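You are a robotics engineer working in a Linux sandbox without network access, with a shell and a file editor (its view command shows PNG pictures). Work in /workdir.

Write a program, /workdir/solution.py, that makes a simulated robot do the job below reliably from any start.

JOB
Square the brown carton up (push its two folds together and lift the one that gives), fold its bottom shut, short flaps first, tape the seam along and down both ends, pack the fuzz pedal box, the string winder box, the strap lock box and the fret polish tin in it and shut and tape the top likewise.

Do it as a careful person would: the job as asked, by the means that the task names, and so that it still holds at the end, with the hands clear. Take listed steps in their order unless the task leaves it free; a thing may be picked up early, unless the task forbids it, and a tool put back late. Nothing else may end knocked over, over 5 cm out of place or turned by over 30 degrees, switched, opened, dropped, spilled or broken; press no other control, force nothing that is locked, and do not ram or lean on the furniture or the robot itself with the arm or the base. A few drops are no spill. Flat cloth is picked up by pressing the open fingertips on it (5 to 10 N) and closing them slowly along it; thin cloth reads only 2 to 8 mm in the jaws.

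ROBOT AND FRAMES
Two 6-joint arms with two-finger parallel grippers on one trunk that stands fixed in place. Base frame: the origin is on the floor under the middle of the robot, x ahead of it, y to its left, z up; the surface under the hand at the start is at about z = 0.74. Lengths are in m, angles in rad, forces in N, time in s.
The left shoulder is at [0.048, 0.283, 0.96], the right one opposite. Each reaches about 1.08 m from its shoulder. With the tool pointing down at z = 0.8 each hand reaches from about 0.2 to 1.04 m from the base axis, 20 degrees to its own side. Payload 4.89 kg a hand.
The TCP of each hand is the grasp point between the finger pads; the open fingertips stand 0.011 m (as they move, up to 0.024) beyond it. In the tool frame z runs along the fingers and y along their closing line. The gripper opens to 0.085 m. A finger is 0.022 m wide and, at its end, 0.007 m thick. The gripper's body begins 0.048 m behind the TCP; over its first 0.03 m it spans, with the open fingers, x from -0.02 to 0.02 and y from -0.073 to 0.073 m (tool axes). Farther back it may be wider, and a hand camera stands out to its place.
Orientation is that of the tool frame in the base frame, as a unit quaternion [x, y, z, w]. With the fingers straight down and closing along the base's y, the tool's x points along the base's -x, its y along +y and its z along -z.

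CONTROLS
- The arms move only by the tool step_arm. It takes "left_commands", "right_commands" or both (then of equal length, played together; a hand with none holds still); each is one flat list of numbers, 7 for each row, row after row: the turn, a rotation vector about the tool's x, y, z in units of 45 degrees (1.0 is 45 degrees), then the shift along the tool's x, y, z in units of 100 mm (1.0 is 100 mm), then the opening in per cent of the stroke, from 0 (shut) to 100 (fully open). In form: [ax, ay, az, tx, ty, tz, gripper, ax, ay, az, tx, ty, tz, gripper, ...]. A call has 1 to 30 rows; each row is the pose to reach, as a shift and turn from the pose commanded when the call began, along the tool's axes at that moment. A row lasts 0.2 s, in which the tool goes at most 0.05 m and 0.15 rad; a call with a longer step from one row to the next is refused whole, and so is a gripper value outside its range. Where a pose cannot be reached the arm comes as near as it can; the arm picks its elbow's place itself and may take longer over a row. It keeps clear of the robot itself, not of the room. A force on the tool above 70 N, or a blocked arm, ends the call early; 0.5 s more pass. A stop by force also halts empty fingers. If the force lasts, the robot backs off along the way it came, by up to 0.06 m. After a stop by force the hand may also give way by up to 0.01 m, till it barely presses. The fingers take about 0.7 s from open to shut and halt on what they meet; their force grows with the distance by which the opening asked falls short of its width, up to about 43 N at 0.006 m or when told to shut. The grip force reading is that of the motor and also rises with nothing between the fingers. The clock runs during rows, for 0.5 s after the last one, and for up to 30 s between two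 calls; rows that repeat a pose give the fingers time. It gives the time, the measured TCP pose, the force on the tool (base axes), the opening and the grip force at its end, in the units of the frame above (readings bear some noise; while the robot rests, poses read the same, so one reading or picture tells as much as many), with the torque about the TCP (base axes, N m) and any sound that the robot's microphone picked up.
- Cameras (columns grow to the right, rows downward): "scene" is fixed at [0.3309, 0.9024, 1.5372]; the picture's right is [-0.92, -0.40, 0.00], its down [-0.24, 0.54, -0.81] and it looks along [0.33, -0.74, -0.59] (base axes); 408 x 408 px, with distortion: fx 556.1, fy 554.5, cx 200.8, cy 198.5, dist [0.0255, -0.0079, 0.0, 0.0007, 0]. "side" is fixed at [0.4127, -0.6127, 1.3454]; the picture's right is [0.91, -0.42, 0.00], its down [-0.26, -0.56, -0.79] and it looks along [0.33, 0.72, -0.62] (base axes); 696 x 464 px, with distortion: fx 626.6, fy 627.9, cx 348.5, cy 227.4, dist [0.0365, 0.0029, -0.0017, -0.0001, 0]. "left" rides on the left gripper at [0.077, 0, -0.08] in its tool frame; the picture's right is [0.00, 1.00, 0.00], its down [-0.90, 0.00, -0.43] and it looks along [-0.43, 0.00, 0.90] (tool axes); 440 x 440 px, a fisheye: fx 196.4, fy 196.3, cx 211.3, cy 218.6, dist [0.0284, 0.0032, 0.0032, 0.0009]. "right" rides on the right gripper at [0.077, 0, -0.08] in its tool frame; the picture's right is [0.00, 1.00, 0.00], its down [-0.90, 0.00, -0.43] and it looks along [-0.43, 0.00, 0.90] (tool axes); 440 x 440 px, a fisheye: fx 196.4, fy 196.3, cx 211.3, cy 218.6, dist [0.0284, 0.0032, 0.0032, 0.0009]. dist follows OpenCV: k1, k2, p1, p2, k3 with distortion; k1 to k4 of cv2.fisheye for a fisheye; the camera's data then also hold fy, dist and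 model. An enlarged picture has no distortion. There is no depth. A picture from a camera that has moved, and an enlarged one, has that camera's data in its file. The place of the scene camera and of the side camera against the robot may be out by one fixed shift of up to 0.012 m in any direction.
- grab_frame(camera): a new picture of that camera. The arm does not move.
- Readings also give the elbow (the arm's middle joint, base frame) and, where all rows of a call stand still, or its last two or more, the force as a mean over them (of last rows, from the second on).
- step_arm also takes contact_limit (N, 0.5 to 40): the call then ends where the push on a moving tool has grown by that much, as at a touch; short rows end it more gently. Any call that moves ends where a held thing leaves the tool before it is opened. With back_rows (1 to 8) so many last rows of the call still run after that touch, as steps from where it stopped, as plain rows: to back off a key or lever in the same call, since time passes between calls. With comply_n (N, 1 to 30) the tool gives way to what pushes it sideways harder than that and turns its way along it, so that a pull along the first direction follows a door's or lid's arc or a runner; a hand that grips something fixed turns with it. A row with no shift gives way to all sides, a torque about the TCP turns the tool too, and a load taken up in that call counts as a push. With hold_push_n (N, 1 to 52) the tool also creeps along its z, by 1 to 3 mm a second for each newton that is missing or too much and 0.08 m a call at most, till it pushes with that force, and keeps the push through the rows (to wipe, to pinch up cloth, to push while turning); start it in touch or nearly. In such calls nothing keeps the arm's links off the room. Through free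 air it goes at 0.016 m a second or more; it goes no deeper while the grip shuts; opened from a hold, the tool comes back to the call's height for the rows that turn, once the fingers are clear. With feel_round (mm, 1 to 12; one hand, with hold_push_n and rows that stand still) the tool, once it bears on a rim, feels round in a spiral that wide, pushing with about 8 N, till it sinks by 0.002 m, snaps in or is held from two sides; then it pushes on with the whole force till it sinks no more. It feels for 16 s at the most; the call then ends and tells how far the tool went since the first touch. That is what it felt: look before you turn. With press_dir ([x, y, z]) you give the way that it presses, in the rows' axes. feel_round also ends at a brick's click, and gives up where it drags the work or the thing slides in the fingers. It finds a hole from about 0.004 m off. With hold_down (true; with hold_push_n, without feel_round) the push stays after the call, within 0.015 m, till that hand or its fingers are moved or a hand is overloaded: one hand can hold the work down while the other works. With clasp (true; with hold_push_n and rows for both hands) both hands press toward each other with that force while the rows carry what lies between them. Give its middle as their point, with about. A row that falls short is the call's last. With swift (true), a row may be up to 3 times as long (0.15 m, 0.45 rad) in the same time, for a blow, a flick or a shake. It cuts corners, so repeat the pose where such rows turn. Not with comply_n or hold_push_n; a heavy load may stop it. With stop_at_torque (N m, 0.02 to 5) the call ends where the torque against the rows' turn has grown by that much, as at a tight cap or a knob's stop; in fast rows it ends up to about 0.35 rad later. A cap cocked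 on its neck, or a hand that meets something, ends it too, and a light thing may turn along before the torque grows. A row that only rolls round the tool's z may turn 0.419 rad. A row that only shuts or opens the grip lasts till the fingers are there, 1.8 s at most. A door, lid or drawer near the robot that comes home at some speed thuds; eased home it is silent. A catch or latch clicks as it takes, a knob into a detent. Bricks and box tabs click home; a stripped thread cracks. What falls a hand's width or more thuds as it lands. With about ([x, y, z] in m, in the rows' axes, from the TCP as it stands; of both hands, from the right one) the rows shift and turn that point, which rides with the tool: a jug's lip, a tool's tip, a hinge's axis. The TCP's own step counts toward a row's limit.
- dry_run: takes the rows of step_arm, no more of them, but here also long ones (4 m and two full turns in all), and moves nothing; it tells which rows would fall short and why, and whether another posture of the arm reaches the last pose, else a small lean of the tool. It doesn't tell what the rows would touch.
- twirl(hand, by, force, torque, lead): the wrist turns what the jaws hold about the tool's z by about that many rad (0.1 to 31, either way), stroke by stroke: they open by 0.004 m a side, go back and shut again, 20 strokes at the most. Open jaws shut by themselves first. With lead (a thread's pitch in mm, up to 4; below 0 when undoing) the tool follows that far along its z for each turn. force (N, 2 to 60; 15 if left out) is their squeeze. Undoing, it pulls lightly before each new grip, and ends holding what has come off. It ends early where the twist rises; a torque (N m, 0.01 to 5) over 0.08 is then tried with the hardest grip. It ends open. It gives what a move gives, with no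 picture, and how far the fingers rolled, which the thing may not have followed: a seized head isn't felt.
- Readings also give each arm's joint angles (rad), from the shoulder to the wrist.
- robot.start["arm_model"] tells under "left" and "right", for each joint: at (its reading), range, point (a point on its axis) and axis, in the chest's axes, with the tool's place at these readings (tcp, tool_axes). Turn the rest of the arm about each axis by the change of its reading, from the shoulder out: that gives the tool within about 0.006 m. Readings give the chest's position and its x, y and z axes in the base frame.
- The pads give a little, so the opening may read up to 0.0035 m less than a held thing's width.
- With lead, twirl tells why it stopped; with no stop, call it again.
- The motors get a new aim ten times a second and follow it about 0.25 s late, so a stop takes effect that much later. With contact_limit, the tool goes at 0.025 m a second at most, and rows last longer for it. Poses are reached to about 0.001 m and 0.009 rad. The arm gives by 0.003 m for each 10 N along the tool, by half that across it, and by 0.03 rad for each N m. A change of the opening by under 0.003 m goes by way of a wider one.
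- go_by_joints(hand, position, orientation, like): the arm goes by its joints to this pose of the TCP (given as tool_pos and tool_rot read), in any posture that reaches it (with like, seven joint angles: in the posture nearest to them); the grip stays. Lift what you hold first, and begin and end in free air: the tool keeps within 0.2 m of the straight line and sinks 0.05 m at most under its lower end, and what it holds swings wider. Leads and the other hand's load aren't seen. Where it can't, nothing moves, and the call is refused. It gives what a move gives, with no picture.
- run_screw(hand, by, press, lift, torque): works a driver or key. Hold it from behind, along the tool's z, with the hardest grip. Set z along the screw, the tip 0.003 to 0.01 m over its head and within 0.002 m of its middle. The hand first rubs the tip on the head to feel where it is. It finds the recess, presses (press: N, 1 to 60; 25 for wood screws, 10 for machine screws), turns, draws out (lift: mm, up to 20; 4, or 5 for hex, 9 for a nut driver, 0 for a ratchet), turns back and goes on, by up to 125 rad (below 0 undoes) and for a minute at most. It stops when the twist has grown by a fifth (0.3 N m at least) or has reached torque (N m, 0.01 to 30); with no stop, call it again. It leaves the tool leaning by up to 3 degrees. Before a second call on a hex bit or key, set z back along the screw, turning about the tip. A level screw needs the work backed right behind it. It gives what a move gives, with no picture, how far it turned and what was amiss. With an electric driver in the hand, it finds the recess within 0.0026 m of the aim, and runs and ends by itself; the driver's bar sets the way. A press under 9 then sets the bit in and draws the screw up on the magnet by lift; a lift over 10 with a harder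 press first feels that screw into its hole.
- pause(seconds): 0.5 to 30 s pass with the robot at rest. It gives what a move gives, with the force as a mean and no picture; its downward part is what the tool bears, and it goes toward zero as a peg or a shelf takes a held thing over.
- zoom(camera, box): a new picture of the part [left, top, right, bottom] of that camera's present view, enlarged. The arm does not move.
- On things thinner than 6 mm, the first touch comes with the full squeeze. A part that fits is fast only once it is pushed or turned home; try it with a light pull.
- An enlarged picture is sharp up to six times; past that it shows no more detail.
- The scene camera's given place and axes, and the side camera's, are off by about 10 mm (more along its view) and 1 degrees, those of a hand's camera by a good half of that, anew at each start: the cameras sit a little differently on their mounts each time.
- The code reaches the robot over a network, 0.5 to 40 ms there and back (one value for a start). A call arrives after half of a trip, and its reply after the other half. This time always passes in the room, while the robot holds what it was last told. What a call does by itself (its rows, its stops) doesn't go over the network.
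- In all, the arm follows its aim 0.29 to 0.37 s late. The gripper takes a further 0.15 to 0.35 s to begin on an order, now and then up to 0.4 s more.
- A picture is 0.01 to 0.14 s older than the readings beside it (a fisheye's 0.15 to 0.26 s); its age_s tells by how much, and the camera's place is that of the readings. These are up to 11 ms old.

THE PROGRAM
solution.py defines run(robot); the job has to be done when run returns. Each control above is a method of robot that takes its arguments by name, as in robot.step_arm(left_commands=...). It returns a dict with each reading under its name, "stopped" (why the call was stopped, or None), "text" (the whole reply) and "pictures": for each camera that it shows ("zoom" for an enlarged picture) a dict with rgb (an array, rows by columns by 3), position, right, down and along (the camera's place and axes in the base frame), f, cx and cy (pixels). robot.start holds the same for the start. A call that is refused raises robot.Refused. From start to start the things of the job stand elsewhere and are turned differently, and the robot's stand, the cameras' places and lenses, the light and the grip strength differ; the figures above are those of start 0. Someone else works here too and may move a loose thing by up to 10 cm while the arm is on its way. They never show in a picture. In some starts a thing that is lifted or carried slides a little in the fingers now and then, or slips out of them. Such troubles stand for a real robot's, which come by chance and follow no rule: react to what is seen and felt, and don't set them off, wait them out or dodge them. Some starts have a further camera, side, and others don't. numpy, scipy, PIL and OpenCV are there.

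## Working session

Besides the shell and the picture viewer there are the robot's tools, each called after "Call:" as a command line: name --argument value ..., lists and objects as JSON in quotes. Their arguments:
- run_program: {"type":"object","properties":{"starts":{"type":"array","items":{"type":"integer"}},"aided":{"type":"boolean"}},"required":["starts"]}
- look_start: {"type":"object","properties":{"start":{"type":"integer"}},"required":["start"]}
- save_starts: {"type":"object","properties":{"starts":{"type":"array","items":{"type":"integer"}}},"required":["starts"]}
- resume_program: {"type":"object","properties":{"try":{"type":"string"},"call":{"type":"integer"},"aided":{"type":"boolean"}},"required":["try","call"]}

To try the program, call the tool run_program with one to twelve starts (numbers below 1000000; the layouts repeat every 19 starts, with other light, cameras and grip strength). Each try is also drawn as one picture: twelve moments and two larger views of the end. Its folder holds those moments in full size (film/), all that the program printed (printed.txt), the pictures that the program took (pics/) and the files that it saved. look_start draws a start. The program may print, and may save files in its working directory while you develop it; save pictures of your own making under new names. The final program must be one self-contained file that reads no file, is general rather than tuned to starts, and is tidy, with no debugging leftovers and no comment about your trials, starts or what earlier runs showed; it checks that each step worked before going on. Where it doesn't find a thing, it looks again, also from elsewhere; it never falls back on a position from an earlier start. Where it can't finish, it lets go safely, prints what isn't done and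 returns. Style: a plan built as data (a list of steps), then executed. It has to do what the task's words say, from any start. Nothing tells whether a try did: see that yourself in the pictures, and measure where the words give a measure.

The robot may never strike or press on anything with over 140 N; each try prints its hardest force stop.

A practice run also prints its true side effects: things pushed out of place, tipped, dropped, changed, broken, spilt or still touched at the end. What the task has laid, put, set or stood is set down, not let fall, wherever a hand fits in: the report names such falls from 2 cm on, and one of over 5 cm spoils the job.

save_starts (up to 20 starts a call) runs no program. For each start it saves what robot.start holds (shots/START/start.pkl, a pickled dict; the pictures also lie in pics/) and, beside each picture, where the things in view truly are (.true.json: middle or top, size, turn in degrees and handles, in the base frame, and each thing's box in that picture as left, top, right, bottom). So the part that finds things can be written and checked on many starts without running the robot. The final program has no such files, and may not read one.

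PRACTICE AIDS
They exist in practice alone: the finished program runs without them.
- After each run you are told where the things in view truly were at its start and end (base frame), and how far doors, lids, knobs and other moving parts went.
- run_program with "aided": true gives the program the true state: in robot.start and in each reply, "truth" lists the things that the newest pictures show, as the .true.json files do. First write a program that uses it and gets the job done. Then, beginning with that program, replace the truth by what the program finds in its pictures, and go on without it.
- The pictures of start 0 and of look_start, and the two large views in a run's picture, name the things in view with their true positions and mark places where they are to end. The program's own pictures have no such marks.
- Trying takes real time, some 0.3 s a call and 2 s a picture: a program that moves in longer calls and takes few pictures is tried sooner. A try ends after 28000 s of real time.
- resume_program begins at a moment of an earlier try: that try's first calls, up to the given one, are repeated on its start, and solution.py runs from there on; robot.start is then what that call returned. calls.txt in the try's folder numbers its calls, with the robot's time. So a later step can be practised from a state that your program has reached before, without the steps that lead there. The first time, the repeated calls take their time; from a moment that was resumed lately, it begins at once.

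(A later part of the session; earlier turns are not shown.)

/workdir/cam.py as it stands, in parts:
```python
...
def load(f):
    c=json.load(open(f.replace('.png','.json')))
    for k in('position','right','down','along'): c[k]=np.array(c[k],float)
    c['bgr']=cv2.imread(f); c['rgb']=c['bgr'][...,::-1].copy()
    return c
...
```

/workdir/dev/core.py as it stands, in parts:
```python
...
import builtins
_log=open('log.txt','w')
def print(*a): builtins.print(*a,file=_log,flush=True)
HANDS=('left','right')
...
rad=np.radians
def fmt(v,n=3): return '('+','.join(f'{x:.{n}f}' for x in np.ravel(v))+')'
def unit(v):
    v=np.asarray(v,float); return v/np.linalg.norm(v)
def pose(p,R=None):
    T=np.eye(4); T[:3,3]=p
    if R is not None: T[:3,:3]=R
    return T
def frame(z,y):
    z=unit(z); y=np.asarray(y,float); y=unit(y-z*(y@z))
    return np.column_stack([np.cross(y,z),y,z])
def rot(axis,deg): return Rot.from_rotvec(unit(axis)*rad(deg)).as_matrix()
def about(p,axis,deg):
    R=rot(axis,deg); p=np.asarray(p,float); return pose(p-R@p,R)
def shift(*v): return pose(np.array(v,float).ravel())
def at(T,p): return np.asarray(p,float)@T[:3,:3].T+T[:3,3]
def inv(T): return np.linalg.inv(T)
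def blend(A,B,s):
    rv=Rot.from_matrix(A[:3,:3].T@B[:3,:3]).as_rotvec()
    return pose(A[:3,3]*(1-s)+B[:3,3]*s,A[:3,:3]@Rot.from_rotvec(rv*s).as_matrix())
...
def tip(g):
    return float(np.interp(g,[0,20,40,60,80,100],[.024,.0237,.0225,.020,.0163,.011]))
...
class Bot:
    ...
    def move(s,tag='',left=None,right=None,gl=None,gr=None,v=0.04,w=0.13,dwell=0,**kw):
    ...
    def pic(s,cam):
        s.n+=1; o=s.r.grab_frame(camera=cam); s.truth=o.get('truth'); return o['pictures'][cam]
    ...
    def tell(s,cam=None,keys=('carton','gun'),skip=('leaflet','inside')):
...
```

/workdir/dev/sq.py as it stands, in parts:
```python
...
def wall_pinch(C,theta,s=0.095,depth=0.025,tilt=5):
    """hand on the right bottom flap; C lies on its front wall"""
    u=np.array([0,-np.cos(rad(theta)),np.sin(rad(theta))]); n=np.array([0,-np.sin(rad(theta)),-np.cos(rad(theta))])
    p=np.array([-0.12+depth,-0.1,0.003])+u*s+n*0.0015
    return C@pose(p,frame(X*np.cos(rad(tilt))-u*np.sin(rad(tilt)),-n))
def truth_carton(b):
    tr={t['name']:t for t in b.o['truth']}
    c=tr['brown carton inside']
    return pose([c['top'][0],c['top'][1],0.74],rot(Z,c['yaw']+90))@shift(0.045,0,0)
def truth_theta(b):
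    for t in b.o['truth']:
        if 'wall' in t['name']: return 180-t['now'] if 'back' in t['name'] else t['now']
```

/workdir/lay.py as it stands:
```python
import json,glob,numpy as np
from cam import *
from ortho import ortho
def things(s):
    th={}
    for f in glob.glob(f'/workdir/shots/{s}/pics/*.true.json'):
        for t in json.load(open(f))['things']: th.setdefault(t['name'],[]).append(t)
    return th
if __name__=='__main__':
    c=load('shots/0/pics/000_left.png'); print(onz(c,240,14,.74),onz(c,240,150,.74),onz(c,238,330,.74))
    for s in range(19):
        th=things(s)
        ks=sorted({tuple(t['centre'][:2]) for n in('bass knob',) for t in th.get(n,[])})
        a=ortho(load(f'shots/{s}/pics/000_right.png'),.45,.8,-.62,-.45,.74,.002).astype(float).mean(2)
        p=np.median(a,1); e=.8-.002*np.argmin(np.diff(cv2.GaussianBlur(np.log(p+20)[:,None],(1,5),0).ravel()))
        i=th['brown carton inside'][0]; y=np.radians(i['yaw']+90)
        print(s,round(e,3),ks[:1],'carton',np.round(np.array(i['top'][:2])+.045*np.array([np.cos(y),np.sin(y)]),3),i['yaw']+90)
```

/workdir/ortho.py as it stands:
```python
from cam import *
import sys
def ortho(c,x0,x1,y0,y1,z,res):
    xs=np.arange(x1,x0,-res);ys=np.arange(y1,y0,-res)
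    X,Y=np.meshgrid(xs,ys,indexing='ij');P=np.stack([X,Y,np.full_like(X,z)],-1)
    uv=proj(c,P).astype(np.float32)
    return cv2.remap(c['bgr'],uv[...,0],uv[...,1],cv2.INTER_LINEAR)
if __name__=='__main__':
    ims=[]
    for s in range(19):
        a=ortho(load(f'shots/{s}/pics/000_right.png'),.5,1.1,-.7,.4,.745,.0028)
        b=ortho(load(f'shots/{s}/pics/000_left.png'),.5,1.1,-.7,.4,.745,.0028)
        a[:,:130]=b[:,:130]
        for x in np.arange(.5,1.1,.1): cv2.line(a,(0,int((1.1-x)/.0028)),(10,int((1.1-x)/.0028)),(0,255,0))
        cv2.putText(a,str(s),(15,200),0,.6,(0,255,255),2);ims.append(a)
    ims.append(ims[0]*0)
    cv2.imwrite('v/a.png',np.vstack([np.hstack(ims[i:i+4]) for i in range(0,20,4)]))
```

View /workdir/start0/pics/000_side.png

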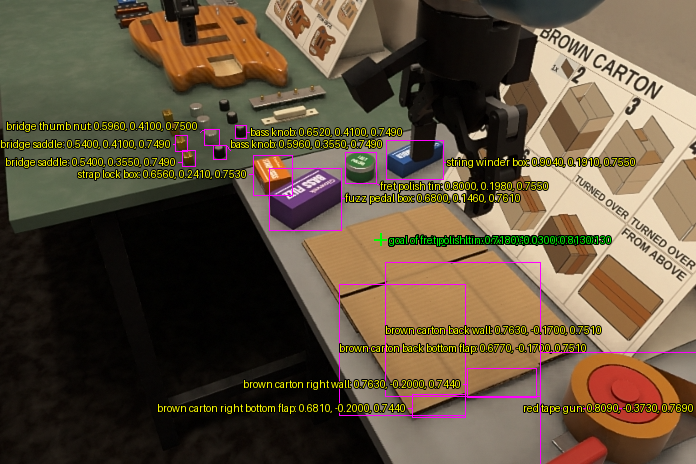

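View /workdir/start0/pics/000_scene.png

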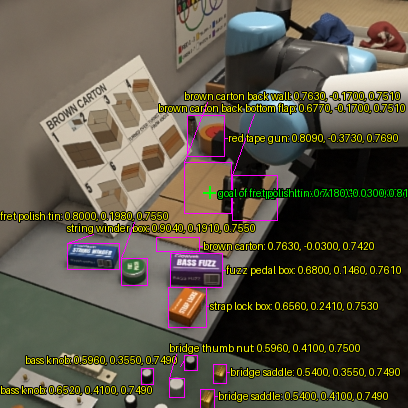

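```bash
cd /workdir; python3 lay.py; python3 -c "
from lay import *
th=things(0)
for k,v in th.items(): print(k,{a:b for a,b in v[0].items() if a not in('name','box')})
"; cat dev/e3.py; ls runs/013_start0 runs/013_start0/film
```

```text
[0.23949912 0.29353939 0.74      ] [0.50511952 0.2951806  0.74      ] [1.05159677 0.33128905 0.74      ]
0 0.602 [(0.596, 0.355)] carton [ 0.763 -0.03 ] 0.0
1 0.698 [(0.696, 0.305)] carton [ 0.863 -0.08 ] 0.0
2 0.608 [(0.596, 0.205)] carton [ 0.757 -0.158] 5.0
3 0.588 [(0.652, 0.36)] carton [ 0.763 -0.08 ] 0.0
4 0.55 [(0.546, 0.305)] carton [ 0.68  -0.084] 14.0
5 0.6 [(0.596, 0.305)] carton [ 0.763 -0.08 ] 0.0
6 0.638 [(0.646, 0.255)] carton [ 0.813 -0.13 ] 0.0
7 0.546 [(0.546, 0.355)] carton [ 0.698 -0.035] -15.0
8 0.59 [(0.596, 0.205)] carton [ 0.763 -0.209] -9.0
9 0.586 [(0.596, 0.255)] carton [ 0.763 -0.13 ] 0.0
10 0.544 [(0.546, 0.205)] carton [ 0.713 -0.18 ] 0.0
11 0.592 [(0.596, 0.255)] carton [ 0.763 -0.13 ] 0.0
12 0.594 [(0.596, 0.155)] carton [ 0.718 -0.23 ] 2.0
13 0.69 [(0.696, 0.255)] carton [ 0.809 -0.157] 9.0
14 0.696 [(0.696, 0.305)] carton [ 0.848 -0.121] -13.0
15 0.546 [(0.546, 0.205)] carton [ 0.713 -0.18 ] 0.0
16 0.596 [(0.596, 0.255)] carton [ 0.741 -0.128] -9.0
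17 0.64 [(0.646, 0.155)] carton [ 0.739 -0.225] 12.0
18 0.636 [(0.646, 0.355)] carton [ 0.812 -0.048] -6.0
brown carton {'centre': [0.763, -0.03, 0.742], 'size': [0.2, 0.101, 0.004], 'yaw': -90.0, 'tilt': 0, 'foot_top_z': [0.74, 0.743]}
fuzz pedal box {'centre': [0.68, 0.146, 0.761], 'size': [0.105, 0.055, 0.042], 'yaw': -159.0, 'tilt': 0, 'foot_top_z': [0.74, 0.782]}
brown carton inside {'top': [0.718, -0.03, 0.813], 'size': [0.188, 0.128], 'yaw': -90.0}
string winder box {'centre': [0.904, 0.191, 0.755], 'size': [0.1, 0.04, 0.03], 'yaw': -164.0, 'tilt': 0, 'foot_top_z': [0.74, 0.77]}
strap lock box {'centre': [0.656, 0.241, 0.753], 'size': [0.07, 0.046, 0.026], 'yaw': -92.0, 'tilt': 0, 'foot_top_z': [0.74, 0.766]}
fret polish tin {'centre': [0.8, 0.198, 0.755], 'size': [0.051, 0.051, 0.03], 'yaw': -60.0, 'tilt': 0, 'foot_top_z': [0.74, 0.77]}
bridge saddle {'centre': [0.54, 0.355, 0.749], 'size': [0.021, 0.016, 0.018], 'yaw': -90.0, 'tilt': 0, 'foot_top_z': [0.74, 0.758]}
brown carton back bottom flap {'centre': [0.677, -0.17, 0.751], 'handles': [[0.649, -0.202, 0.751]], 'moves': 'turns', 'axis': [0.0, -1.0, 0.0], 'pivot': [0.712, -0.17, 0.751], 'now': 0.0, 'shut_open': [90.0, 0.0]}
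bass knob {'centre': [0.596, 0.355, 0.749], 'size': [0.02, 0.02, 0.018], 'yaw': -90.0, 'tilt': 0, 'foot_top_z': [0.74, 0.758]}
brown carton right bottom flap {'centre': [0.681, -0.2, 0.744], 'handles': [[0.653, -0.178, 0.743]], 'moves': 'turns', 'axis': [0.0, 1.0, -0.03], 'pivot': [0.716, -0.2, 0.744], 'now': -0.0, 'shut_open': [90.0, 0.0]}
brown carton back wall {'centre': [0.763, -0.17, 0.751], 'moves': 'turns', 'axis': [-1.0, 0.0, 0.0], 'pivot': [0.763, -0.27, 0.749], 'now': 178.0, 'shut_open': [90.0, 0.0]}
brown carton right wall {'centre': [0.763, -0.2, 0.744], 'moves': 'turns', 'axis': [-1.0, 0.0, 0.0], 'pivot': [0.763, -0.13, 0.743], 'now': 2.0, 'shut_open': [90.0, 0.0]}
bridge thumb nut {'centre': [0.596, 0.41, 0.75], 'size': [0.025, 0.025, 0.02], 'yaw': -90.0, 'tilt': 0, 'foot_top_z': [0.74, 0.76]}
red tape gun {'centre': [0.809, -0.373, 0.769], 'size': [0.307, 0.125, 0.058], 'yaw': 5.0, 'tilt': 0, 'foot_top_z': [0.74, 0.798], 'handles': [[0.717, -0.398, 0.769]]}
def run(robot):
    b=Bot(robot)
    C=truth_carton(b); C1=pose([0.69,-0.08,0.74])
    open_tube(b,C,C1)
    b.move('away',left=pose([0.60,0.22,0.95],frame([0.4,-0.7,-0.6],[1,0.6,0])),right=shift(-0.02,-0.02,0.06)@b.T['right'],gl=100)
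    b.tell('left')
    C=truth_carton(b); th=truth_theta(b)
    pre=wall_pinch(C,th)@shift(0,0,-0.08)
    b.move('round',right=[pose([0.5,-0.3,0.92],frame([0.6,0,-0.8],Y)),pre],gr=45)
    b.move('in',right=wall_pinch(C,th),v=0.02); b.pic('right')
    b.move('pinch',gr=0,dwell=4);b.tell()
    for top in(90,110,125,140):
        b.move('roll',right=[wall_pinch(C,a) for a in np.linspace(th,top,8)[1:]],dwell=3);b.tell('left',keys=('wall',))
        back=top-45
        b.move('roll',right=[wall_pinch(C,a) for a in np.linspace(top,back,5)[1:]],dwell=3);b.tell(keys=('wall',))
        b.move('let',gr=70,dwell=4);b.tell()
        C=truth_carton(b); th=truth_theta(b)
        b.move('re',right=wall_pinch(C,th));b.move('pinch',gr=0,dwell=4)
runs/013_start0:
calls.txt
film
film.png
log.txt
pics
printed.txt
solution.py

runs/013_start0/film:
00_0s.png
01_6s.png
02_14s.png
03_21s.png
04_28s.png
05_33s.png
06_40s.png
07_46s.png
08_53s.png
09_61s.png
10_68s.png
11_68s.png
```

```bash
cd /workdir; cat > dev/kin.py <<'EOF'
LIMITS=np.array([[-2.967,2.967],[-1.658,1.955],[0.035,2.862],[-1.152,4.765],[-2.967,2.967],[-3.054,3.054]])
def ik(h,T,flip=1):
    """joint angles, reach left (m) and link points for a TCP pose"""
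    s=1 if h=='left' else -1
    base=np.array([0.06,0.42*s,0.96]); zt=T[:3,2]
    W=T[:3,3]-0.242*zt; d=W-base; r=np.hypot(d[0],d[1])
    psi=np.arctan2(d[1],d[0])+s*np.arcsin(min(1,0.134/r))
    f=np.array([np.cos(psi),np.sin(psi),0]); n=np.array([-f[1],f[0],0])
    e=flip*unit(np.cross(zt,n)); P=W-0.1*e
    a,b=(P-base)@f,P[2]-base[2]; L=np.hypot(a,b)
    q3=np.arccos(np.clip((L*L-.425**2-.392**2)/(2*.425*.392),-1,1))
    q2=np.arctan2(a,b)-np.arctan2(.392*np.sin(q3),.425+.392*np.cos(q3))
    q4=(q2+q3+np.pi/2-np.arctan2(e@f,e[2])+1.335)%(2*np.pi)-1.335
    q5=flip*np.arccos(np.clip(-s*zt@n,-1,1))
    q6=s*np.arctan2(e@T[:3,1],-e@T[:3,0])
    E=base+.425*(f*np.sin(q2)+Z*np.cos(q2))
    pts=dict(shoulder=base-s*.138*n,elbow_in=E-s*.138*n,elbow=E-s*.007*n,w1=P+s*.127*n,w2=P,w3=W)
    return np.array([-s*psi,q2,q3,q4,q5,q6]),0.8168-L,pts
def margin(h,T,flip=1):
    q,left,_=ik(h,T,flip)
    m=np.minimum(q-LIMITS[:,0],LIMITS[:,1]-q); m[2]=LIMITS[2,1]-q[2]
    return left,m.min(),int(m.argmin())+1,abs(np.sin(q[4]))
EOF
cat > kk.py <<'EOF'
import sys,builtins
src=open('/workdir/dev/core.py').read().replace("_log=open('log.txt','w')","import sys;_log=sys.stdout")
exec(src)
for f in ('kin','sq','gun'): exec(open(f'/workdir/dev/{f}.py').read())
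EOF
python3 -c "
from kk import *
import pickle
for s in (0,5,11):
  o=pickle.load(open(f'shots/{s}/start.pkl','rb'))
  for h in HANDS:
    T=pose(o[h+'_tool_pos'],Rot.from_quat(o[h+'_tool_rot']).as_matrix())
    print(ik(h,T)[:2],o[h+'_joint angles'],o['chest position'],o['arm_model'][h]['point'][0])
"; head -c 1500 runs/013_start0/calls.txt; cat runs/013_start0/log.txt | cut -c1-220 | head -30
```

```text
(array([ 0.0878,  0.0628,  1.8121,  1.8749,  1.5708, -0.0878]), np.float64(0.3121482969632472)) [0.087, 0.063, 0.0, 1.812, 1.874, 1.571, 0.089] [-0.0001, -0.0001, 0.9599] [0.06, 0.42, 0.0]
(array([ 0.0772,  0.3344,  1.4324,  1.7668,  1.5708, -0.0772]), np.float64(0.20015504233399461)) [0.077, 0.335, 0.0, 1.431, 1.766, 1.571, 0.077] [-0.0001, -0.0001, 0.9599] [0.06, -0.42, 0.0]
(array([ 0.0528,  0.1654,  1.6589,  1.8243,  1.5708, -0.0528]), np.float64(0.2645606621209099)) [0.052, 0.166, 0.0, 1.66, 1.824, 1.571, 0.052] [0.0, -0.0002, 0.9599] [0.06, 0.42, 0.0]
(array([ 0.171 ,  0.2056,  1.79  ,  1.9956,  1.5708, -0.171 ]), np.float64(0.3050901247710458)) [0.171, 0.206, 0.0, 1.789, 1.995, 1.571, 0.171] [0.0, -0.0002, 0.9599] [0.06, -0.42, 0.0]
(array([ 0.1216, -0.0334,  1.7948,  1.7614,  1.5708, -0.1216]), np.float64(0.3066156697022928)) [0.12, -0.033, 0.0, 1.794, 1.761, 1.571, 0.12] [0.0001, 0.0001, 0.96] [0.06, 0.42, 0.0]
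(array([ 0.1593,  0.1632,  1.7985,  1.9617,  1.5708, -0.1593]), np.float64(0.30780524974295753)) [0.159, 0.162, 0.0, 1.798, 1.962, 1.571, 0.159] [0.0001, 0.0001, 0.96] [0.06, -0.42, 0.0]
1 2.3 s step_arm
2 4.2 s step_arm
3 6.1 s step_arm
4 8.4 s step_arm
5 14.3 s step_arm
6 14.3 s grab_frame
7 18.2 s step_arm
8 21.1 s step_arm
9 21.1 s grab_frame
10 24.4 s step_arm
11 25.3 s step_arm
12 25.4 s grab_frame
13 28.1 s step_arm
14 28.9 s step_arm
15 29.0 s grab_frame
16 30.9 s step_arm
17 33.3 s step_arm
18 34.2 s step_arm
19 36.7 s step_arm
20 37.6 s step_arm
21 37.6 s grab_frame
22 40.1 s step_arm
23 42.4 s step_arm
24 43.3 s step_arm
25 45.8 s step_arm
26 46.6 s step_arm
27 46.7 s grab_frame
28 50.6 s step_arm
29 53.1 s step_arm
30 53.9 s step_arm
31 56.2 s step_arm
32 57.1 s step_arm
33 57.1 s grab_frame
34 61.2 s step_arm
35 63.7 s step_arm
36 65.2 s step_arm
37 67.7 s step_arm
[1] over  l:(765,91,866) e2.6/0.5 F(1.1,-0.5,-0.7) M(0.01,-0.03,0.00) g0 r:(762,-287,876) e1.3/0.3 F(0.8,-0.7,-0.2) M(-0.01,0.00,-0.01) g0
[2] down  l:(764,93,766) e1.9/0.3 F(-0.5,-0.7,0.0) M(-0.01,0.02,-0.02) g0 r:(762,-287,768) e1.9/0.3 F(0.3,-0.1,-0.8) M(0.00,-0.02,0.00) g0
[3] in  l:(764,80,765) e5.7/0.6 F(-2.6,15.2,2.6) M(0.25,0.01,0.02) g0 r:(763,-276,768) e6.0/0.6 F(-0.2,-17.4,3.7) M(-0.21,-0.04,-0.10) g0
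[4] push  l:(764,76,765) e9.1/1.1 F(-1.6,25.1,3.4) M(0.46,0.01,0.01) g0 r:(765,-270,788) e7.9/1.2 F(0.1,-23.1,2.0) M(-0.51,0.04,0.04) g0
   TRUTH riW=8
[5] lift  l:(690,38,767) e4.2/1.3 F(-1.6,-1.7,7.3) M(0.78,0.06,0.17) g0 r:(690,-205,905) e2.5/0.3 F(1.0,-3.1,3.1) M(-0.04,-0.01,-0.01) g0
   TRUTH C@[0.691, -0.082, 0.742],y-89.0,t0 babo=0 bato=0 baW=101 frto=0 lebo=0 leto=0 leW=79 ribo=-0 rito=-0 riW=79
[7] ease  l:(691,51,764) e1.4/0.3 F(0.3,-0.9,0.4) M(0.01,-0.01,0.00) g0 r:(692,-318,846) e1.7/0.0 F(-0.4,0.5,-0.8) M(0.03,0.05,-0.03) g0
   TRUTH C@[0.692, -0.08, 0.742],y-89.0,t0 babo=0 bato=0 baW=151 frto=0 lebo=0 leto=0 leW=29 ribo=-0 rito=-0 riW=29
[8] away  l:(602,221,952) e2.3/0.4 F(-0.8,0.3,0.4) M(-0.03,0.00,0.00) g85 r:(670,-337,905) e1.1/0.1 F(0.4,0.6,-0.2) M(-0.01,0.02,-0.01) g0
   TRUTH C@[0.692, -0.08, 0.742],y-89.0,t0 babo=0 bato=0 baW=151 ribo=-0 rito=-0 riW=29 red tape gun@[0.809, -0.373, 0.769],y5.0,t0
[10] round  r:(514,-284,843) e54.0/31.0 F(1.2,-0.7,0.1) M(0.01,0.02,0.02) g38
    >> right hand out of reach, approached as far as the arm can: row 13 (row 13: joint 4 at its end (1 is at the shoulder); short by 0.006 m and 0.052 rad)
[11] in  r:(519,-282,841) e98.9/30.1 F(0.6,0.3,-0.2) M(0.01,0.00,0.00) g38
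    >> right hand out of reach, approached as far as the arm can: row 1 (row 1: joint 4 at its end (1 is at the shoulder); short by 0.013 m and 0.07 rad)
[13] pinch  r:(519,-282,841) e0.1/0.0 F(0.2,0.0,0.0) M(0.03,0.00,0.00) g0
   TRUTH C@[0.692, -0.08, 0.742],y-89.0,t0 babo=0 bato=0 baW=151 frbo=0 lebo=0 ribo=-0 rito=-0 riW=29
[14] roll  r:(524,-281,840) e123.1/43.9 F(-0.7,0.4,0.4) M(0.04,-0.01,0.00) g0
    >> right hand out of reach, approached as far as the arm can: row 1 (row 1: joint 4 at its end (1 is at the shoulder); short by 0.018 m and 0.087 rad)
   TRUTH baW=151 riW=29
[16] roll  r:(600,-207,836) e51.3/31.1 F(0.2,-0.4,0.0) M(0.00,-0.03,0.02) g0
    >> right hand out of reach, approached as far as the arm can: row 6 (row 6: joint 4 at its end (1 is at the shoulder); short by 0.006 m and 0.052 rad)
   TRUTH baW=151 leW=29 riW=29
[17] let  r:(600,-207,835) e1.1/0.1 F(-0.0,0.0,0.1) M(0.01,0.02,0.04) g59
   TRUTH C@[0.692, -0.08, 0.742],y-89.0,t0 babo=0 bato=0 baW=153 frbo=0 frto=0 lebo=0 leW=27 ribo=-0 rito=-0 riW=27
[18] re  r:(602,-210,832) e73.7/45.3 F(0.6,0.0,-0.1) M(-0.02,0.00,0.03) g59
    >> right hand out of reach, approached as far as the arm can: row 1 (row 1: joint 4 at its end (1 is at the shoulder); short by 0.008 m and 0.07 rad)
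[19] pinch  r:(602,-210,832) e0.0/0.2 F(-0.1,-0.1,0.0) M(0.00,0.03,-0.01) g0
[20] roll  r:(603,-213,830) e62.5/40.8 F(0.4,1.2,0.2) M(0.01,-0.01,0.01) g0
    >> right hand out of reach, approached as far as the arm can: row 1 (row 1: joint 4 at its end (1 is at the shoulder); short by 0.007 m and 0.052 rad)
```

```bash
cd /workdir; sed -i 's/q6=s\*np.arctan2/q6=-s*np.arctan2/' dev/kin.py; python3 -c "
from kk import *
for cx,cy in((.692,-.08),(.76,-.08),(.66,-.2),(.82,-.15)):
 C=pose([cx,cy,.74])
 for t in (25,35,45):
  print(cx,cy,t,[fmt(margin('right',wall_pinch(C,a,tilt=t)@shift(0,0,d)),2) for a,d in((29,-.05),(29,0),(60,0),(90,0),(140,0))])
"
```

```text
0.692 -0.08 25 ['(0.52,-0.18,4.00,0.77)', '(0.47,-0.03,4.00,0.83)', '(0.50,0.27,4.00,0.98)', '(0.47,0.54,4.00,0.96)', '(0.34,0.49,5.00,0.61)']
0.692 -0.08 35 ['(0.53,0.09,4.00,0.60)', '(0.48,0.18,4.00,0.69)', '(0.52,0.47,3.00,0.95)', '(0.48,0.57,3.00,0.97)', '(0.34,0.40,5.00,0.54)']
0.692 -0.08 45 ['(0.55,0.39,3.00,0.48)', '(0.49,0.48,4.00,0.56)', '(0.52,0.46,3.00,0.91)', '(0.47,0.59,3.00,0.98)', '(0.34,0.36,5.00,0.51)']
0.76 -0.08 25 ['(0.46,0.06,4.00,0.81)', '(0.41,0.18,4.00,0.85)', '(0.44,0.46,4.00,0.98)', '(0.41,0.67,4.00,0.97)', '(0.29,0.55,5.00,0.67)']
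0.76 -0.08 35 ['(0.47,0.29,4.00,0.66)', '(0.42,0.37,4.00,0.73)', '(0.45,0.64,3.00,0.95)', '(0.42,0.74,3.00,0.98)', '(0.29,0.45,5.00,0.59)']
0.76 -0.08 45 ['(0.47,0.59,3.00,0.53)', '(0.42,0.64,4.00,0.60)', '(0.45,0.64,3.00,0.92)', '(0.41,0.76,3.00,0.99)', '(0.29,0.40,5.00,0.54)']
0.66 -0.2 25 ['(0.56,-0.08,4.00,0.38)', '(0.51,-0.04,4.00,0.53)', '(0.57,0.11,4.00,0.83)', '(0.56,0.26,4.00,1.00)', '(0.44,0.33,4.00,0.75)']
0.66 -0.2 35 ['(0.60,0.24,3.00,0.31)', '(0.53,0.37,4.00,0.41)', '(0.58,0.29,3.00,0.79)', '(0.57,0.34,3.00,1.00)', '(0.44,0.54,5.00,0.66)']
0.66 -0.2 45 ['(0.60,0.25,3.00,0.34)', '(0.55,0.37,3.00,0.37)', '(0.58,0.29,3.00,0.78)', '(0.56,0.36,3.00,1.00)', '(0.43,0.46,5.00,0.59)']
0.82 -0.15 25 ['(0.41,0.25,4.00,0.72)', '(0.36,0.35,4.00,0.78)', '(0.40,0.58,4.00,0.94)', '(0.39,0.72,4.00,1.00)', '(0.29,0.71,5.00,0.77)']
0.82 -0.15 35 ['(0.41,0.53,4.00,0.58)', '(0.37,0.57,4.00,0.65)', '(0.41,0.76,3.00,0.90)', '(0.39,0.81,3.00,1.00)', '(0.28,0.58,5.00,0.68)']
0.82 -0.15 45 ['(0.41,0.75,3.00,0.48)', '(0.37,0.88,3.00,0.53)', '(0.41,0.77,3.00,0.87)', '(0.38,0.84,3.00,1.00)', '(0.27,0.49,5.00,0.62)']
```

```bash
cd /workdir; cat > dev/e4.py <<'EOF'
def run(robot):
    b=Bot(robot,dict(left=100,right=0))
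    b.tell('right')
    C=pose([0.692,-0.08,0.74]); th=29
    wp=lambda C,a: wall_pinch(C,a,0.072,0.014,35)
    b.move('round',right=[pose([0.56,-0.32,0.90],frame([0.5,0.2,-0.8],Y)),wp(C,th)@shift(0,0,-0.05)],gr=30)
    b.move('in',right=wp(C,th),v=0.02); b.pic('right')
    b.move('pinch',gr=0,dwell=4);b.tell()
    for top in(90,110,130,150):
        b.move('roll',right=[wp(C,a) for a in np.linspace(th,top,10)[1:]],dwell=3);b.tell('left',keys=('wall','flap'))
        back=top-45
        b.move('roll',right=[wp(C,a) for a in np.linspace(top,back,5)[1:]],dwell=3);b.tell(keys=('wall',))
        b.move('let',gr=70,dwell=4);b.tell()
        C=truth_carton(b); th=truth_theta(b)
        b.move('re',right=wp(C,th));b.move('pinch',gr=0,dwell=4)
EOF
./mk dev/sq.py dev/e4.py
```

```text
(no output)
```

Call:
resume_program --try "013_start0" --call 9 --aided true

```text
start 0: the program crashed; ended at 51 s after 15 calls; force stops 2, the hardest at 84 N; side effects: none; picture: runs/014_start0/film.png
truly, at the start (base frame, m): brown carton middle [0.763, -0.03, 0.742], turned -90.0 degrees; fuzz pedal box middle [0.68, 0.146, 0.761], turned -159.0 degrees; brown carton inside top [0.718, -0.03, 0.813], turned -90.0 degrees; string winder box middle [0.904, 0.191, 0.755], turned -164.0 degrees; strap lock box middle [0.656, 0.241, 0.753], turned -92.0 degrees; fret polish tin middle [0.8, 0.198, 0.755], turned -60.0 degrees; bridge saddle middle [0.54, 0.355, 0.749], turned -90.0 degrees; brown carton back bottom flap middle [0.677, -0.17, 0.751], turned to 0.0 degrees (shut 90.0, open 0.0); bass knob middle [0.596, 0.355, 0.749], turned -90.0 degrees; brown carton right bottom flap middle [0.681, -0.2, 0.744], turned to -0.0 degrees (shut 90.0, open 0.0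); brown carton back wall middle [0.763, -0.17, 0.751], turned to 178.0 degrees (shut 90.0, open 0.0); brown carton right wall middle [0.763, -0.2, 0.744], turned to 2.0 degrees (shut 90.0, open 0.0); bridge saddle middle [0.54, 0.41, 0.749], turned -90.0 degrees; bridge thumb nut middle [0.596, 0.41, 0.75], turned -90.0 degrees; bass knob middle [0.652, 0.41, 0.749], turned -90.0 degrees; red tape gun middle [0.809, -0.373, 0.769], turned 5.0 degrees
truly, at the end (base frame, m): brown carton middle [0.391, 0.025, 0.002], turned 68.0 degrees; fuzz pedal box middle [0.672, 0.172, 0.761], turned -168.0 degrees; string winder box middle [0.904, 0.191, 0.755], turned -164.0 degrees; strap lock box middle [0.656, 0.241, 0.753], turned -92.0 degrees; fret polish tin middle [0.8, 0.198, 0.755], turned -60.0 degrees; bass knob middle [0.596, 0.355, 0.749], turned -90.0 degrees; bridge saddle middle [0.54, 0.355, 0.749], turned -90.0 degrees; red tape gun middle [0.809, -0.373, 0.769], turned 5.0 degrees; bridge thumb nut middle [0.596, 0.41, 0.75], turned -90.0 degrees; bass knob middle [0.652, 0.41, 0.749], turned -90.0 degrees; bridge saddle middle [0.54, 0.41, 0.749], turned -90.0 degrees; bridge thumb nut middle [0.596, 0.465, 0.75], turned -90.0 degrees; bass knob middle [0.652, 0.465, 0.749], turned -90.0 degrees; bridge saddle middle [0.54, 0.465, 0.749], turned -90.0 degrees; thumb rest middle [0.76, 0.435, 0.749], turned 0.0 degrees; bridge thumb nut middle [0.596, 0.52, 0.75], turned -90.0 degrees
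truly, parts that move: brown carton back bottom flap turns from 90 (shut) to 0 (open) degrees: 0 at the start, 0 to 1.5 on the way, 1.5 at the end; brown carton right bottom flap turns from 90 (shut) to 0 (open) degrees: -0 at the start, -0.8 to 0.2 on the way, -0.8 at the end; brown carton back wall turns from 90 (shut) to 0 (open) degrees: 178 at the start, 101.3 to 178 on the way, 163.1 at the end; brown carton right wall turns from 90 (shut) to 0 (open) degrees: 2 at the start, 2 to 78.7 on the way, 17.3 at the end; brown carton left wall turns from 90 (shut) to 0 (open) degrees: 2 at the start, 2 to 78.7 on the way, 2 at the end; brown carton left top flap turns from 90 (shut) to 0 (open) degrees: 0 at the start, 0 to 0 on the way, 0 at the end; brown carton left bottom flap turns from 90 (shut) to 0 (open) degrees: 0 at the start, 0 to 0 on the way, 0 at the end; brown carton right top flap turns from 90 (shut) to 0 (open) degrees: -0 at the start, -0 to -0 on the way, 0 at the end
Traceback (most recent call last):
  File "solution.py", line 153, in run
    C=truth_carton(b); th=truth_theta(b)
  File "solution.py", line 135, in truth_carton
    c=tr['brown carton inside']
      ~~^^^^^^^^^^^^^^^^^^^^^^^
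KeyError: 'brown carton inside'
```

```bash
cd /workdir; d=$(ls -d runs/* | tail -1); cut -c1-200 $d/log.txt; ./show . 3 420
```

```text
   TRUTH C@[0.692, -0.08, 0.742],y-89.0,t0 babo=0 bato=0 baW=151 ribo=-0 rito=-0 riW=29 red tape gun@[0.809, -0.373, 0.769],y5.0,t0
[2] round  r:(546,-269,791) e1.3/0.3 F(0.1,0.3,0.8) M(0.03,-0.04,-0.01) g26
[3] in  r:(587,-242,776) e2.0/0.2 F(-0.7,-0.3,1.0) M(-0.01,-0.04,-0.03) g26
[5] pinch  r:(587,-242,776) e1.9/0.2 F(-0.2,-0.1,0.2) M(0.00,0.01,-0.02) g0
   TRUTH C@[0.719, -0.049, 0.742],y-85.0,t0 babo=1 bato=0 baW=164 frbo=0 lebo=0 ribo=-0 rito=-0 riW=16
[6] roll  r:(587,-182,817) e2.7/0.2 F(0.5,-0.3,-0.2) M(-0.01,0.01,-0.03) g0
   TRUTH babo=1 bato=0 baW=164 frbo=0 lebo=0 leW=16 ribo=-0 rito=-0 riW=16
[8] roll  r:(586,-233,793) e1.4/0.3 F(-0.1,0.2,0.2) M(0.00,0.01,0.03) g0
   TRUTH baW=164 riW=16
[9] let  r:(586,-233,793) e1.4/0.3 F(-0.0,-0.1,-0.2) M(0.00,-0.02,0.02) g59
   TRUTH C@[0.719, -0.049, 0.742],y-85.0,t0 babo=1 bato=0 baW=164 frbo=0 lebo=0 ribo=-0 rito=-0 riW=16
[10] re  r:(612,-235,779) e25.5/6.0 F(-1.6,1.7,4.8) M(0.08,0.10,-0.16) g60
    >> stopped in row 4 (right hand): the force on the tool passed its limit at 84 N (the readings are from after the stop); the commanded pose is now the measured one
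[11] pinch  r:(613,-235,779) e1.3/2.7 F(-0.9,-0.2,2.8) M(1.04,0.00,-0.05) g15
[12] roll  r:(622,-181,855) e63.8/29.4 F(-0.5,-2.1,1.0) M(0.08,0.04,0.20) g54
    >> stopped in row 18 (right hand): the force on the tool passed its limit at 73 N (the readings are from after the stop); the commanded pose is now the measured one
   TRUTH babo=2 ribo=-1 rito=0 riW=17
[14] roll  r:(626,-196,810) e6.8/6.8 F(-0.3,0.3,0.2) M(0.04,-0.01,0.00) g0
    >> heard: thud
   TRUTH 
[15] let  r:(626,-196,810) e6.8/6.8 F(-0.1,0.1,0.0) M(0.03,-0.01,0.00) g60
   TRUTH C@[0.391, 0.025, 0.002],y68.0,t0 red tape gun@[0.809, -0.373, 0.769],y5.0,t0
runs/014_start0
```

View /workdir/v/a.png

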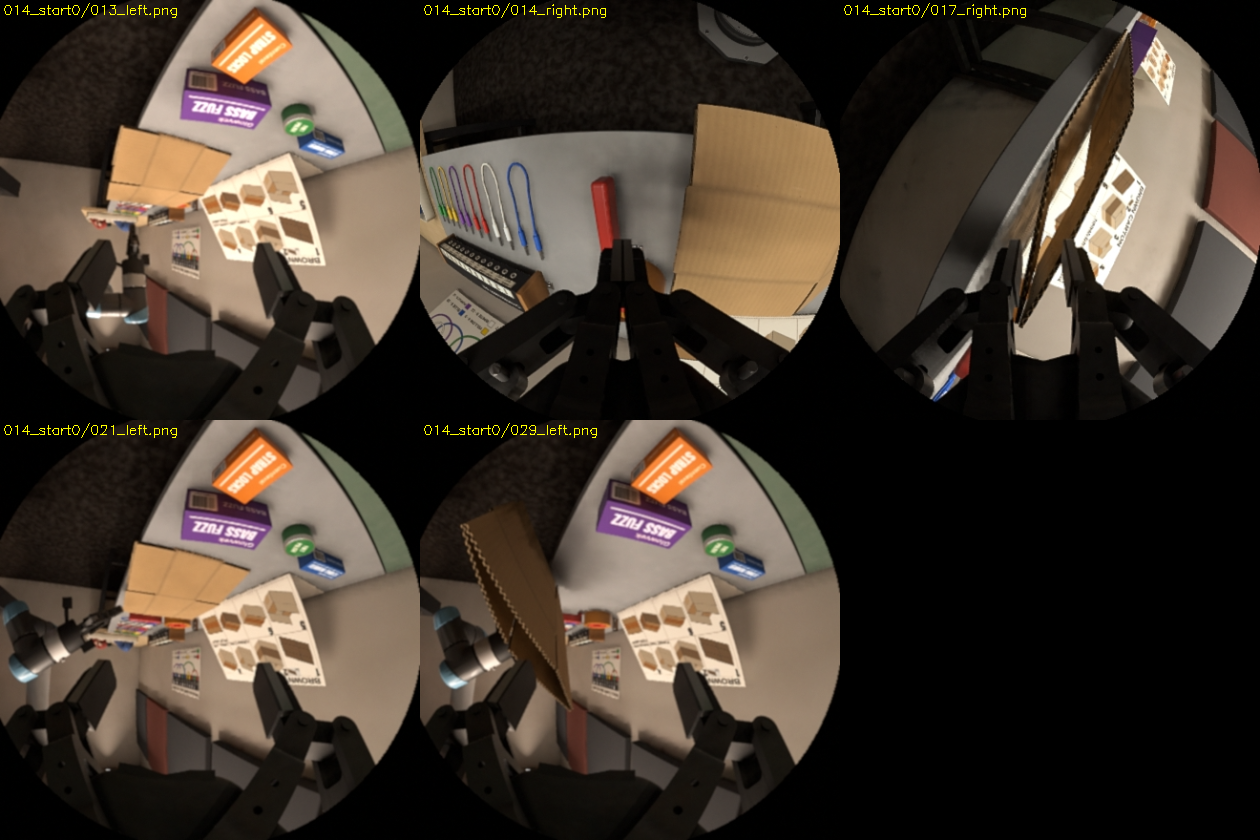

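View /workdir/runs/014_start0/film.png

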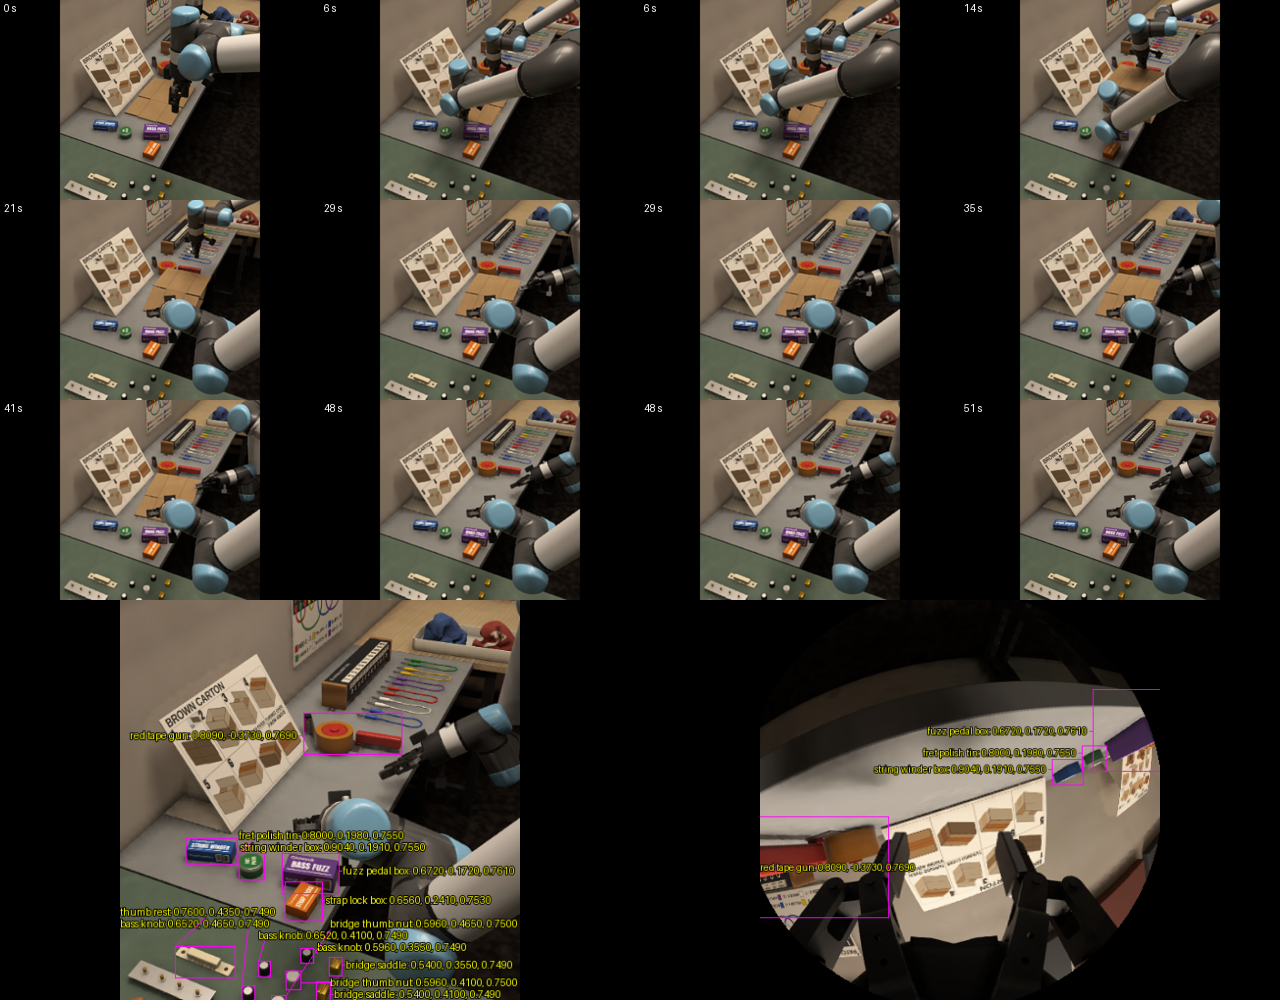

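```bash
cd /workdir; cat > geo.py <<'EOF'
from kk import *
def boxpts(lo,hi,st=0.006):
    ax=[np.linspace(a,b,max(2,int(np.ceil((b-a)/st))+1)) for a,b in zip(lo,hi)]
    P=np.stack(np.meshgrid(*ax,indexing='ij'),-1).reshape(-1,3)
    return P[((np.abs(P-lo)<1e-9)|(np.abs(P-hi)<1e-9)).any(1)]
def segpts(a,b,hx,r,st=0.006):
    out=[]
    for s in np.linspace(0,1,max(2,int(np.hypot(a[0]-b[0],a[1]-b[1])/st)+1)):
        y,z=a[0]*(1-s)+b[0]*s,a[1]*(1-s)+b[1]*s
        for x in np.linspace(-hx,hx,5):
            for t in np.arange(6)*np.pi/3: out.append([x,y+r*np.cos(t),z+r*np.sin(t)])
    return np.array(out)
def cyl(a,b,r,st=0.012):
    a=np.array(a,float);b=np.array(b,float);u=unit(b-a);v=unit(np.cross(u,[.3,.5,.81]));w=np.cross(u,v)
    t=np.linspace(0,2*np.pi,max(8,int(2*np.pi*r/st)),endpoint=False)
    ring=np.outer(np.cos(t),v)+np.outer(np.sin(t),w)
    return np.vstack([a+(b-a)*s+ring*r for s in np.linspace(0,1,int(np.linalg.norm(b-a)/st)+2)]+[e+ring*r*k for e in(a,b) for k in(.3,.65)])
from functools import lru_cache
@lru_cache(None)
def hand(g):
    h=g*0.000425; t=tip(g); parts={}
    pad=boxpts(np.array([-.011,h,t-.0375]),np.array([.011,h+.007,t]),.004)
    f1=segpts((h+.012,t-.044),(h+.012,t-.03),.0135,.005)
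    k=(h+.0245,t-.056); o=(0.052+.016*g/100,-.078-.014*g/100)
    f2=segpts((h+.008,t-.045),k,.0135,.006); f3=segpts(k,o,.0135,.006)
    f4=segpts((h+.007,t-.05),(.013,-.083),.02,.006)
    m=lambda P:np.vstack([P,P*[1,-1,1]])
    parts['pad']=m(pad); parts['link']=m(np.vstack([f1,f2,f3,f4]))
    parts['body']=np.vstack([boxpts(np.array([-.0375,-.043,-.15]),np.array([.0375,.043,-.075]),.01),cyl([0,0,-.15],[0,0,-.19],.04)])
    c=boxpts(np.array([-.016,-.02,-.028]),np.array([.016,.02,.004]),.008)@rot(Y,-25.4).T+[.077,0,-.08]
    parts['cam']=np.vstack([c,boxpts(np.array([.03,-.012,-.125]),np.array([.085,.012,-.11]),.01)])
    return parts
def body(h,T,g,arm=True):
    parts={k:at(T,v) for k,v in hand(int(round(g))).items()}
    if arm:
        q,_,p=ik(h,T); zt=T[:3,2]; n=unit(p['w1']-p['w2']); e=unit(p['w3']-p['w2'])
        parts['w3']=cyl(p['w3']-zt*.058,p['w3']+zt*.06,.04,.02)
        parts['w2']=cyl(p['w2']-e*.058,p['w2']+e*.06,.04,.02)
        parts['w1']=cyl(p['w1']+n*.058,p['w2'],.04,.02)
        parts['fore']=cyl(p['elbow'],p['w1'],.045,.03)
    return parts
def box(T,lo,hi):
    lo=np.array(lo,float);hi=np.array(hi,float); return (T@shift((lo+hi)/2),np.abs(hi-lo)/2)
def sdf(B,P):
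    d=np.abs(at(inv(B[0]),P))-B[1]
    return np.linalg.norm(np.maximum(d,0),axis=1)+np.minimum(d.max(1),0)
def tube(C,th,bot=(0,0,0,0),top=(0,0,0,0)):
    """lying frame: x along the tube, front wall on z=0; flaps front,right,back,left"""
    u=np.array([0,-np.cos(rad(th)),np.sin(rad(th))])*.137
    A=np.array([0,.0985,.0015]);B=np.array([0,-.0985,.0015]); out={}
    for n,a,b,fb,ft in zip(('front','right','back','left'),(A,B,B+u,A+u),(B,B+u,A+u,A),bot,top):
        y=unit(a-b); F=C@pose((a+b)/2,np.column_stack([X,y,np.cross(X,y)])); L=np.linalg.norm(a-b)/2
        out[n]=box(F,[-.0505,-L,-.0015],[.0505,L,.0015])
        out[n+'B']=box(F@about([-.0505,0,0],Y,fb),[-.1205,-L+.003,-.0015],[-.0505,L-.003,.0015])
        out[n+'T']=box(F@about([.0505,0,0],Y,-ft),[.1205,-L+.003,-.0015],[.0505,L-.003,.0015])
    return out
def room(dx=0,dy=0):
    R=shift(dx,dy,0)
    return dict(bench=box(R,[.6,-1.2,.70],[1.15,.295,.74]),green=box(R,[.24,.295,.7],[1.15,1,.76]),
      card=box(R@about([.905,0,.74],Y,30),[.905,-.31,.74],[.93,.12,1.06]))
def clear(parts,obs,lim=0.02,skip=()):
    r=[]
    for k,P in parts.items():
        for n,B in obs.items():
            if (k,n) in skip: continue
            d=sdf(B,P).min()
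            if d<lim: r.append((d,k,n))
    return sorted(r)
def show(r,n=4): return ' '.join(f'{k}/{o}:{d*1000:.0f}' for d,k,o in r[:n])
def between(A,B,lim=.05):
    from scipy.spatial import cKDTree
    r=[]
    for k,P in A.items():
        t=cKDTree(P)
        for n,Q in B.items():
            d=t.query(Q)[0].min()
            if d<lim: r.append((d,k,n))
    return sorted(r)
def path(Ts,n=6):
    return [blend(a,b,s) for a,b in zip(Ts,Ts[1:]) for s in np.linspace(0,1,n,endpoint=False)]+[Ts[-1]]
EOF
python3 -c "
from geo import *
C=pose([0.692,-0.08,0.74]); wp=lambda C,a: wall_pinch(C,a,0.072,0.014,35)
obs={**room(),**tube(C,29)}
for T in path([pose([.67,-.337,.905],frame([0,-.27,-.96],Y)),pose([0.56,-0.32,0.90],frame([0.5,0.2,-0.8],Y)),wp(C,29)@shift(0,0,-0.05),wp(C,29)]): print(fmt(T[:3,3]),show(clear(body('right',T,30),obs)))
"; cp runs/014_start0/film/05* v/a.png; ls runs/014_start0/film
```

```text
(0.670,-0.337,0.905) 
(0.652,-0.334,0.904) 
(0.633,-0.331,0.903) 
(0.615,-0.329,0.903) 
(0.597,-0.326,0.902) 
(0.578,-0.323,0.901) 
(0.560,-0.320,0.900) 
(0.558,-0.311,0.882) 
(0.555,-0.303,0.863) 
(0.553,-0.294,0.845) pad/backB:11 pad/rightB:12
(0.550,-0.286,0.827) pad/backB:-1 pad/rightB:-0
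(0.548,-0.277,0.809) pad/rightB:1 pad/backB:4 link/rightB:19
(0.545,-0.269,0.790) pad/backB:1 pad/rightB:10
(0.552,-0.265,0.788) pad/backB:1 pad/rightB:10 link/backB:15
(0.559,-0.260,0.786) pad/backB:1 link/backB:7 pad/rightB:10
(0.566,-0.256,0.784) link/backB:0 pad/backB:1 pad/rightB:10 link/rightB:18
(0.572,-0.252,0.781) link/backB:-1 pad/backB:2 pad/rightB:10 link/rightB:15
(0.579,-0.248,0.779) link/backB:-1 pad/backB:2 pad/rightB:10 link/rightB:12
(0.586,-0.244,0.777) link/backB:-1 pad/backB:4 pad/bench:9 pad/rightB:10
00_0s.png
01_6s.png
02_6s.png
03_14s.png
04_21s.png
05_29s.png
06_29s.png
07_35s.png
08_41s.png
09_48s.png
10_48s.png
11_51s.png
```

```bash
cd /workdir; python3 -c "
from geo import *
C=pose([0.692,-0.08,0.74])
for th in (22,29):
 obs={**room(),**tube(C,th)}
 for s,dep,t,g in((.05,.008,35,25),(.04,.008,35,25),(.03,.004,35,25),(.03,.004,25,25)):
  T=wall_pinch(C,th,s,dep,t); print(th,s,dep,t,show(clear(body('right',T,g),obs),6),fmt(margin('right',T),2))
"
cat > dev/e4.py <<'EOF'
def run(robot):
    b=Bot(robot,dict(left=100,right=0))
    b.tell('right')
    C=pose([0.692,-0.08,0.74])@pose([0,0,0],rot(Z,.7)); th=29
    wp=lambda C,a: wall_pinch(C,a,0.04,0.006,35)
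    b.move('round',right=[pose([0.52,-0.32,0.92],frame([0.5,0.2,-0.8],Y)),shift(-.06,0,.01)@wp(C,th)],gr=25)
    b.move('in',right=wp(C,th),v=0.02); b.pic('right')
    b.move('pinch',gr=0,dwell=4);b.tell()
    for top in(90,110,130,150):
        b.move('roll',right=[wp(C,a) for a in np.linspace(th,top,10)[1:]],dwell=3);b.tell('left',keys=('wall','flap'))
        back=top-45
        b.move('roll',right=[wp(C,a) for a in np.linspace(top,back,5)[1:]],dwell=3);b.tell(keys=('wall',))
        b.move('let',gr=40,dwell=4);b.tell()
        C=truth_carton(b); th=truth_theta(b)
        b.move('re',right=wp(C,th),contact_limit=5);b.move('pinch',gr=0,dwell=4)
EOF
./mk dev/sq.py dev/e4.py
```

```text
22 0.05 0.008 35 link/backB:-1 pad/bench:0 pad/backB:8 pad/rightB:8 link/rightB:10 link/bench:14 (0.45,0.00,4.00,0.71)
22 0.04 0.008 35 pad/bench:-3 link/backB:1 pad/rightB:8 link/rightB:10 pad/backB:12 link/bench:14 (0.45,-0.00,4.00,0.73)
22 0.03 0.004 35 pad/bench:-1 link/backB:6 pad/rightB:8 link/rightB:11 pad/frontB:14 pad/backB:16 (0.45,-0.02,4.00,0.75)
22 0.03 0.004 25 pad/bench:-2 link/backB:6 pad/rightB:8 link/rightB:14 pad/frontB:16 pad/backB:17 (0.44,-0.14,4.00,0.90)
29 0.05 0.008 35 link/backB:3 pad/bench:4 pad/rightB:8 link/rightB:9 pad/backB:17 link/bench:17 (0.47,0.08,4.00,0.76)
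29 0.04 0.008 35 pad/bench:1 link/backB:6 pad/rightB:8 link/rightB:9 link/bench:15 (0.47,0.08,4.00,0.78)
29 0.03 0.004 35 pad/bench:-1 pad/rightB:8 link/rightB:11 link/backB:11 pad/frontB:13 link/bench:18 (0.46,0.06,4.00,0.79)
29 0.03 0.004 25 pad/bench:-0 pad/rightB:8 link/rightB:14 link/backB:16 pad/frontB:16 (0.45,-0.09,4.00,0.92)
```

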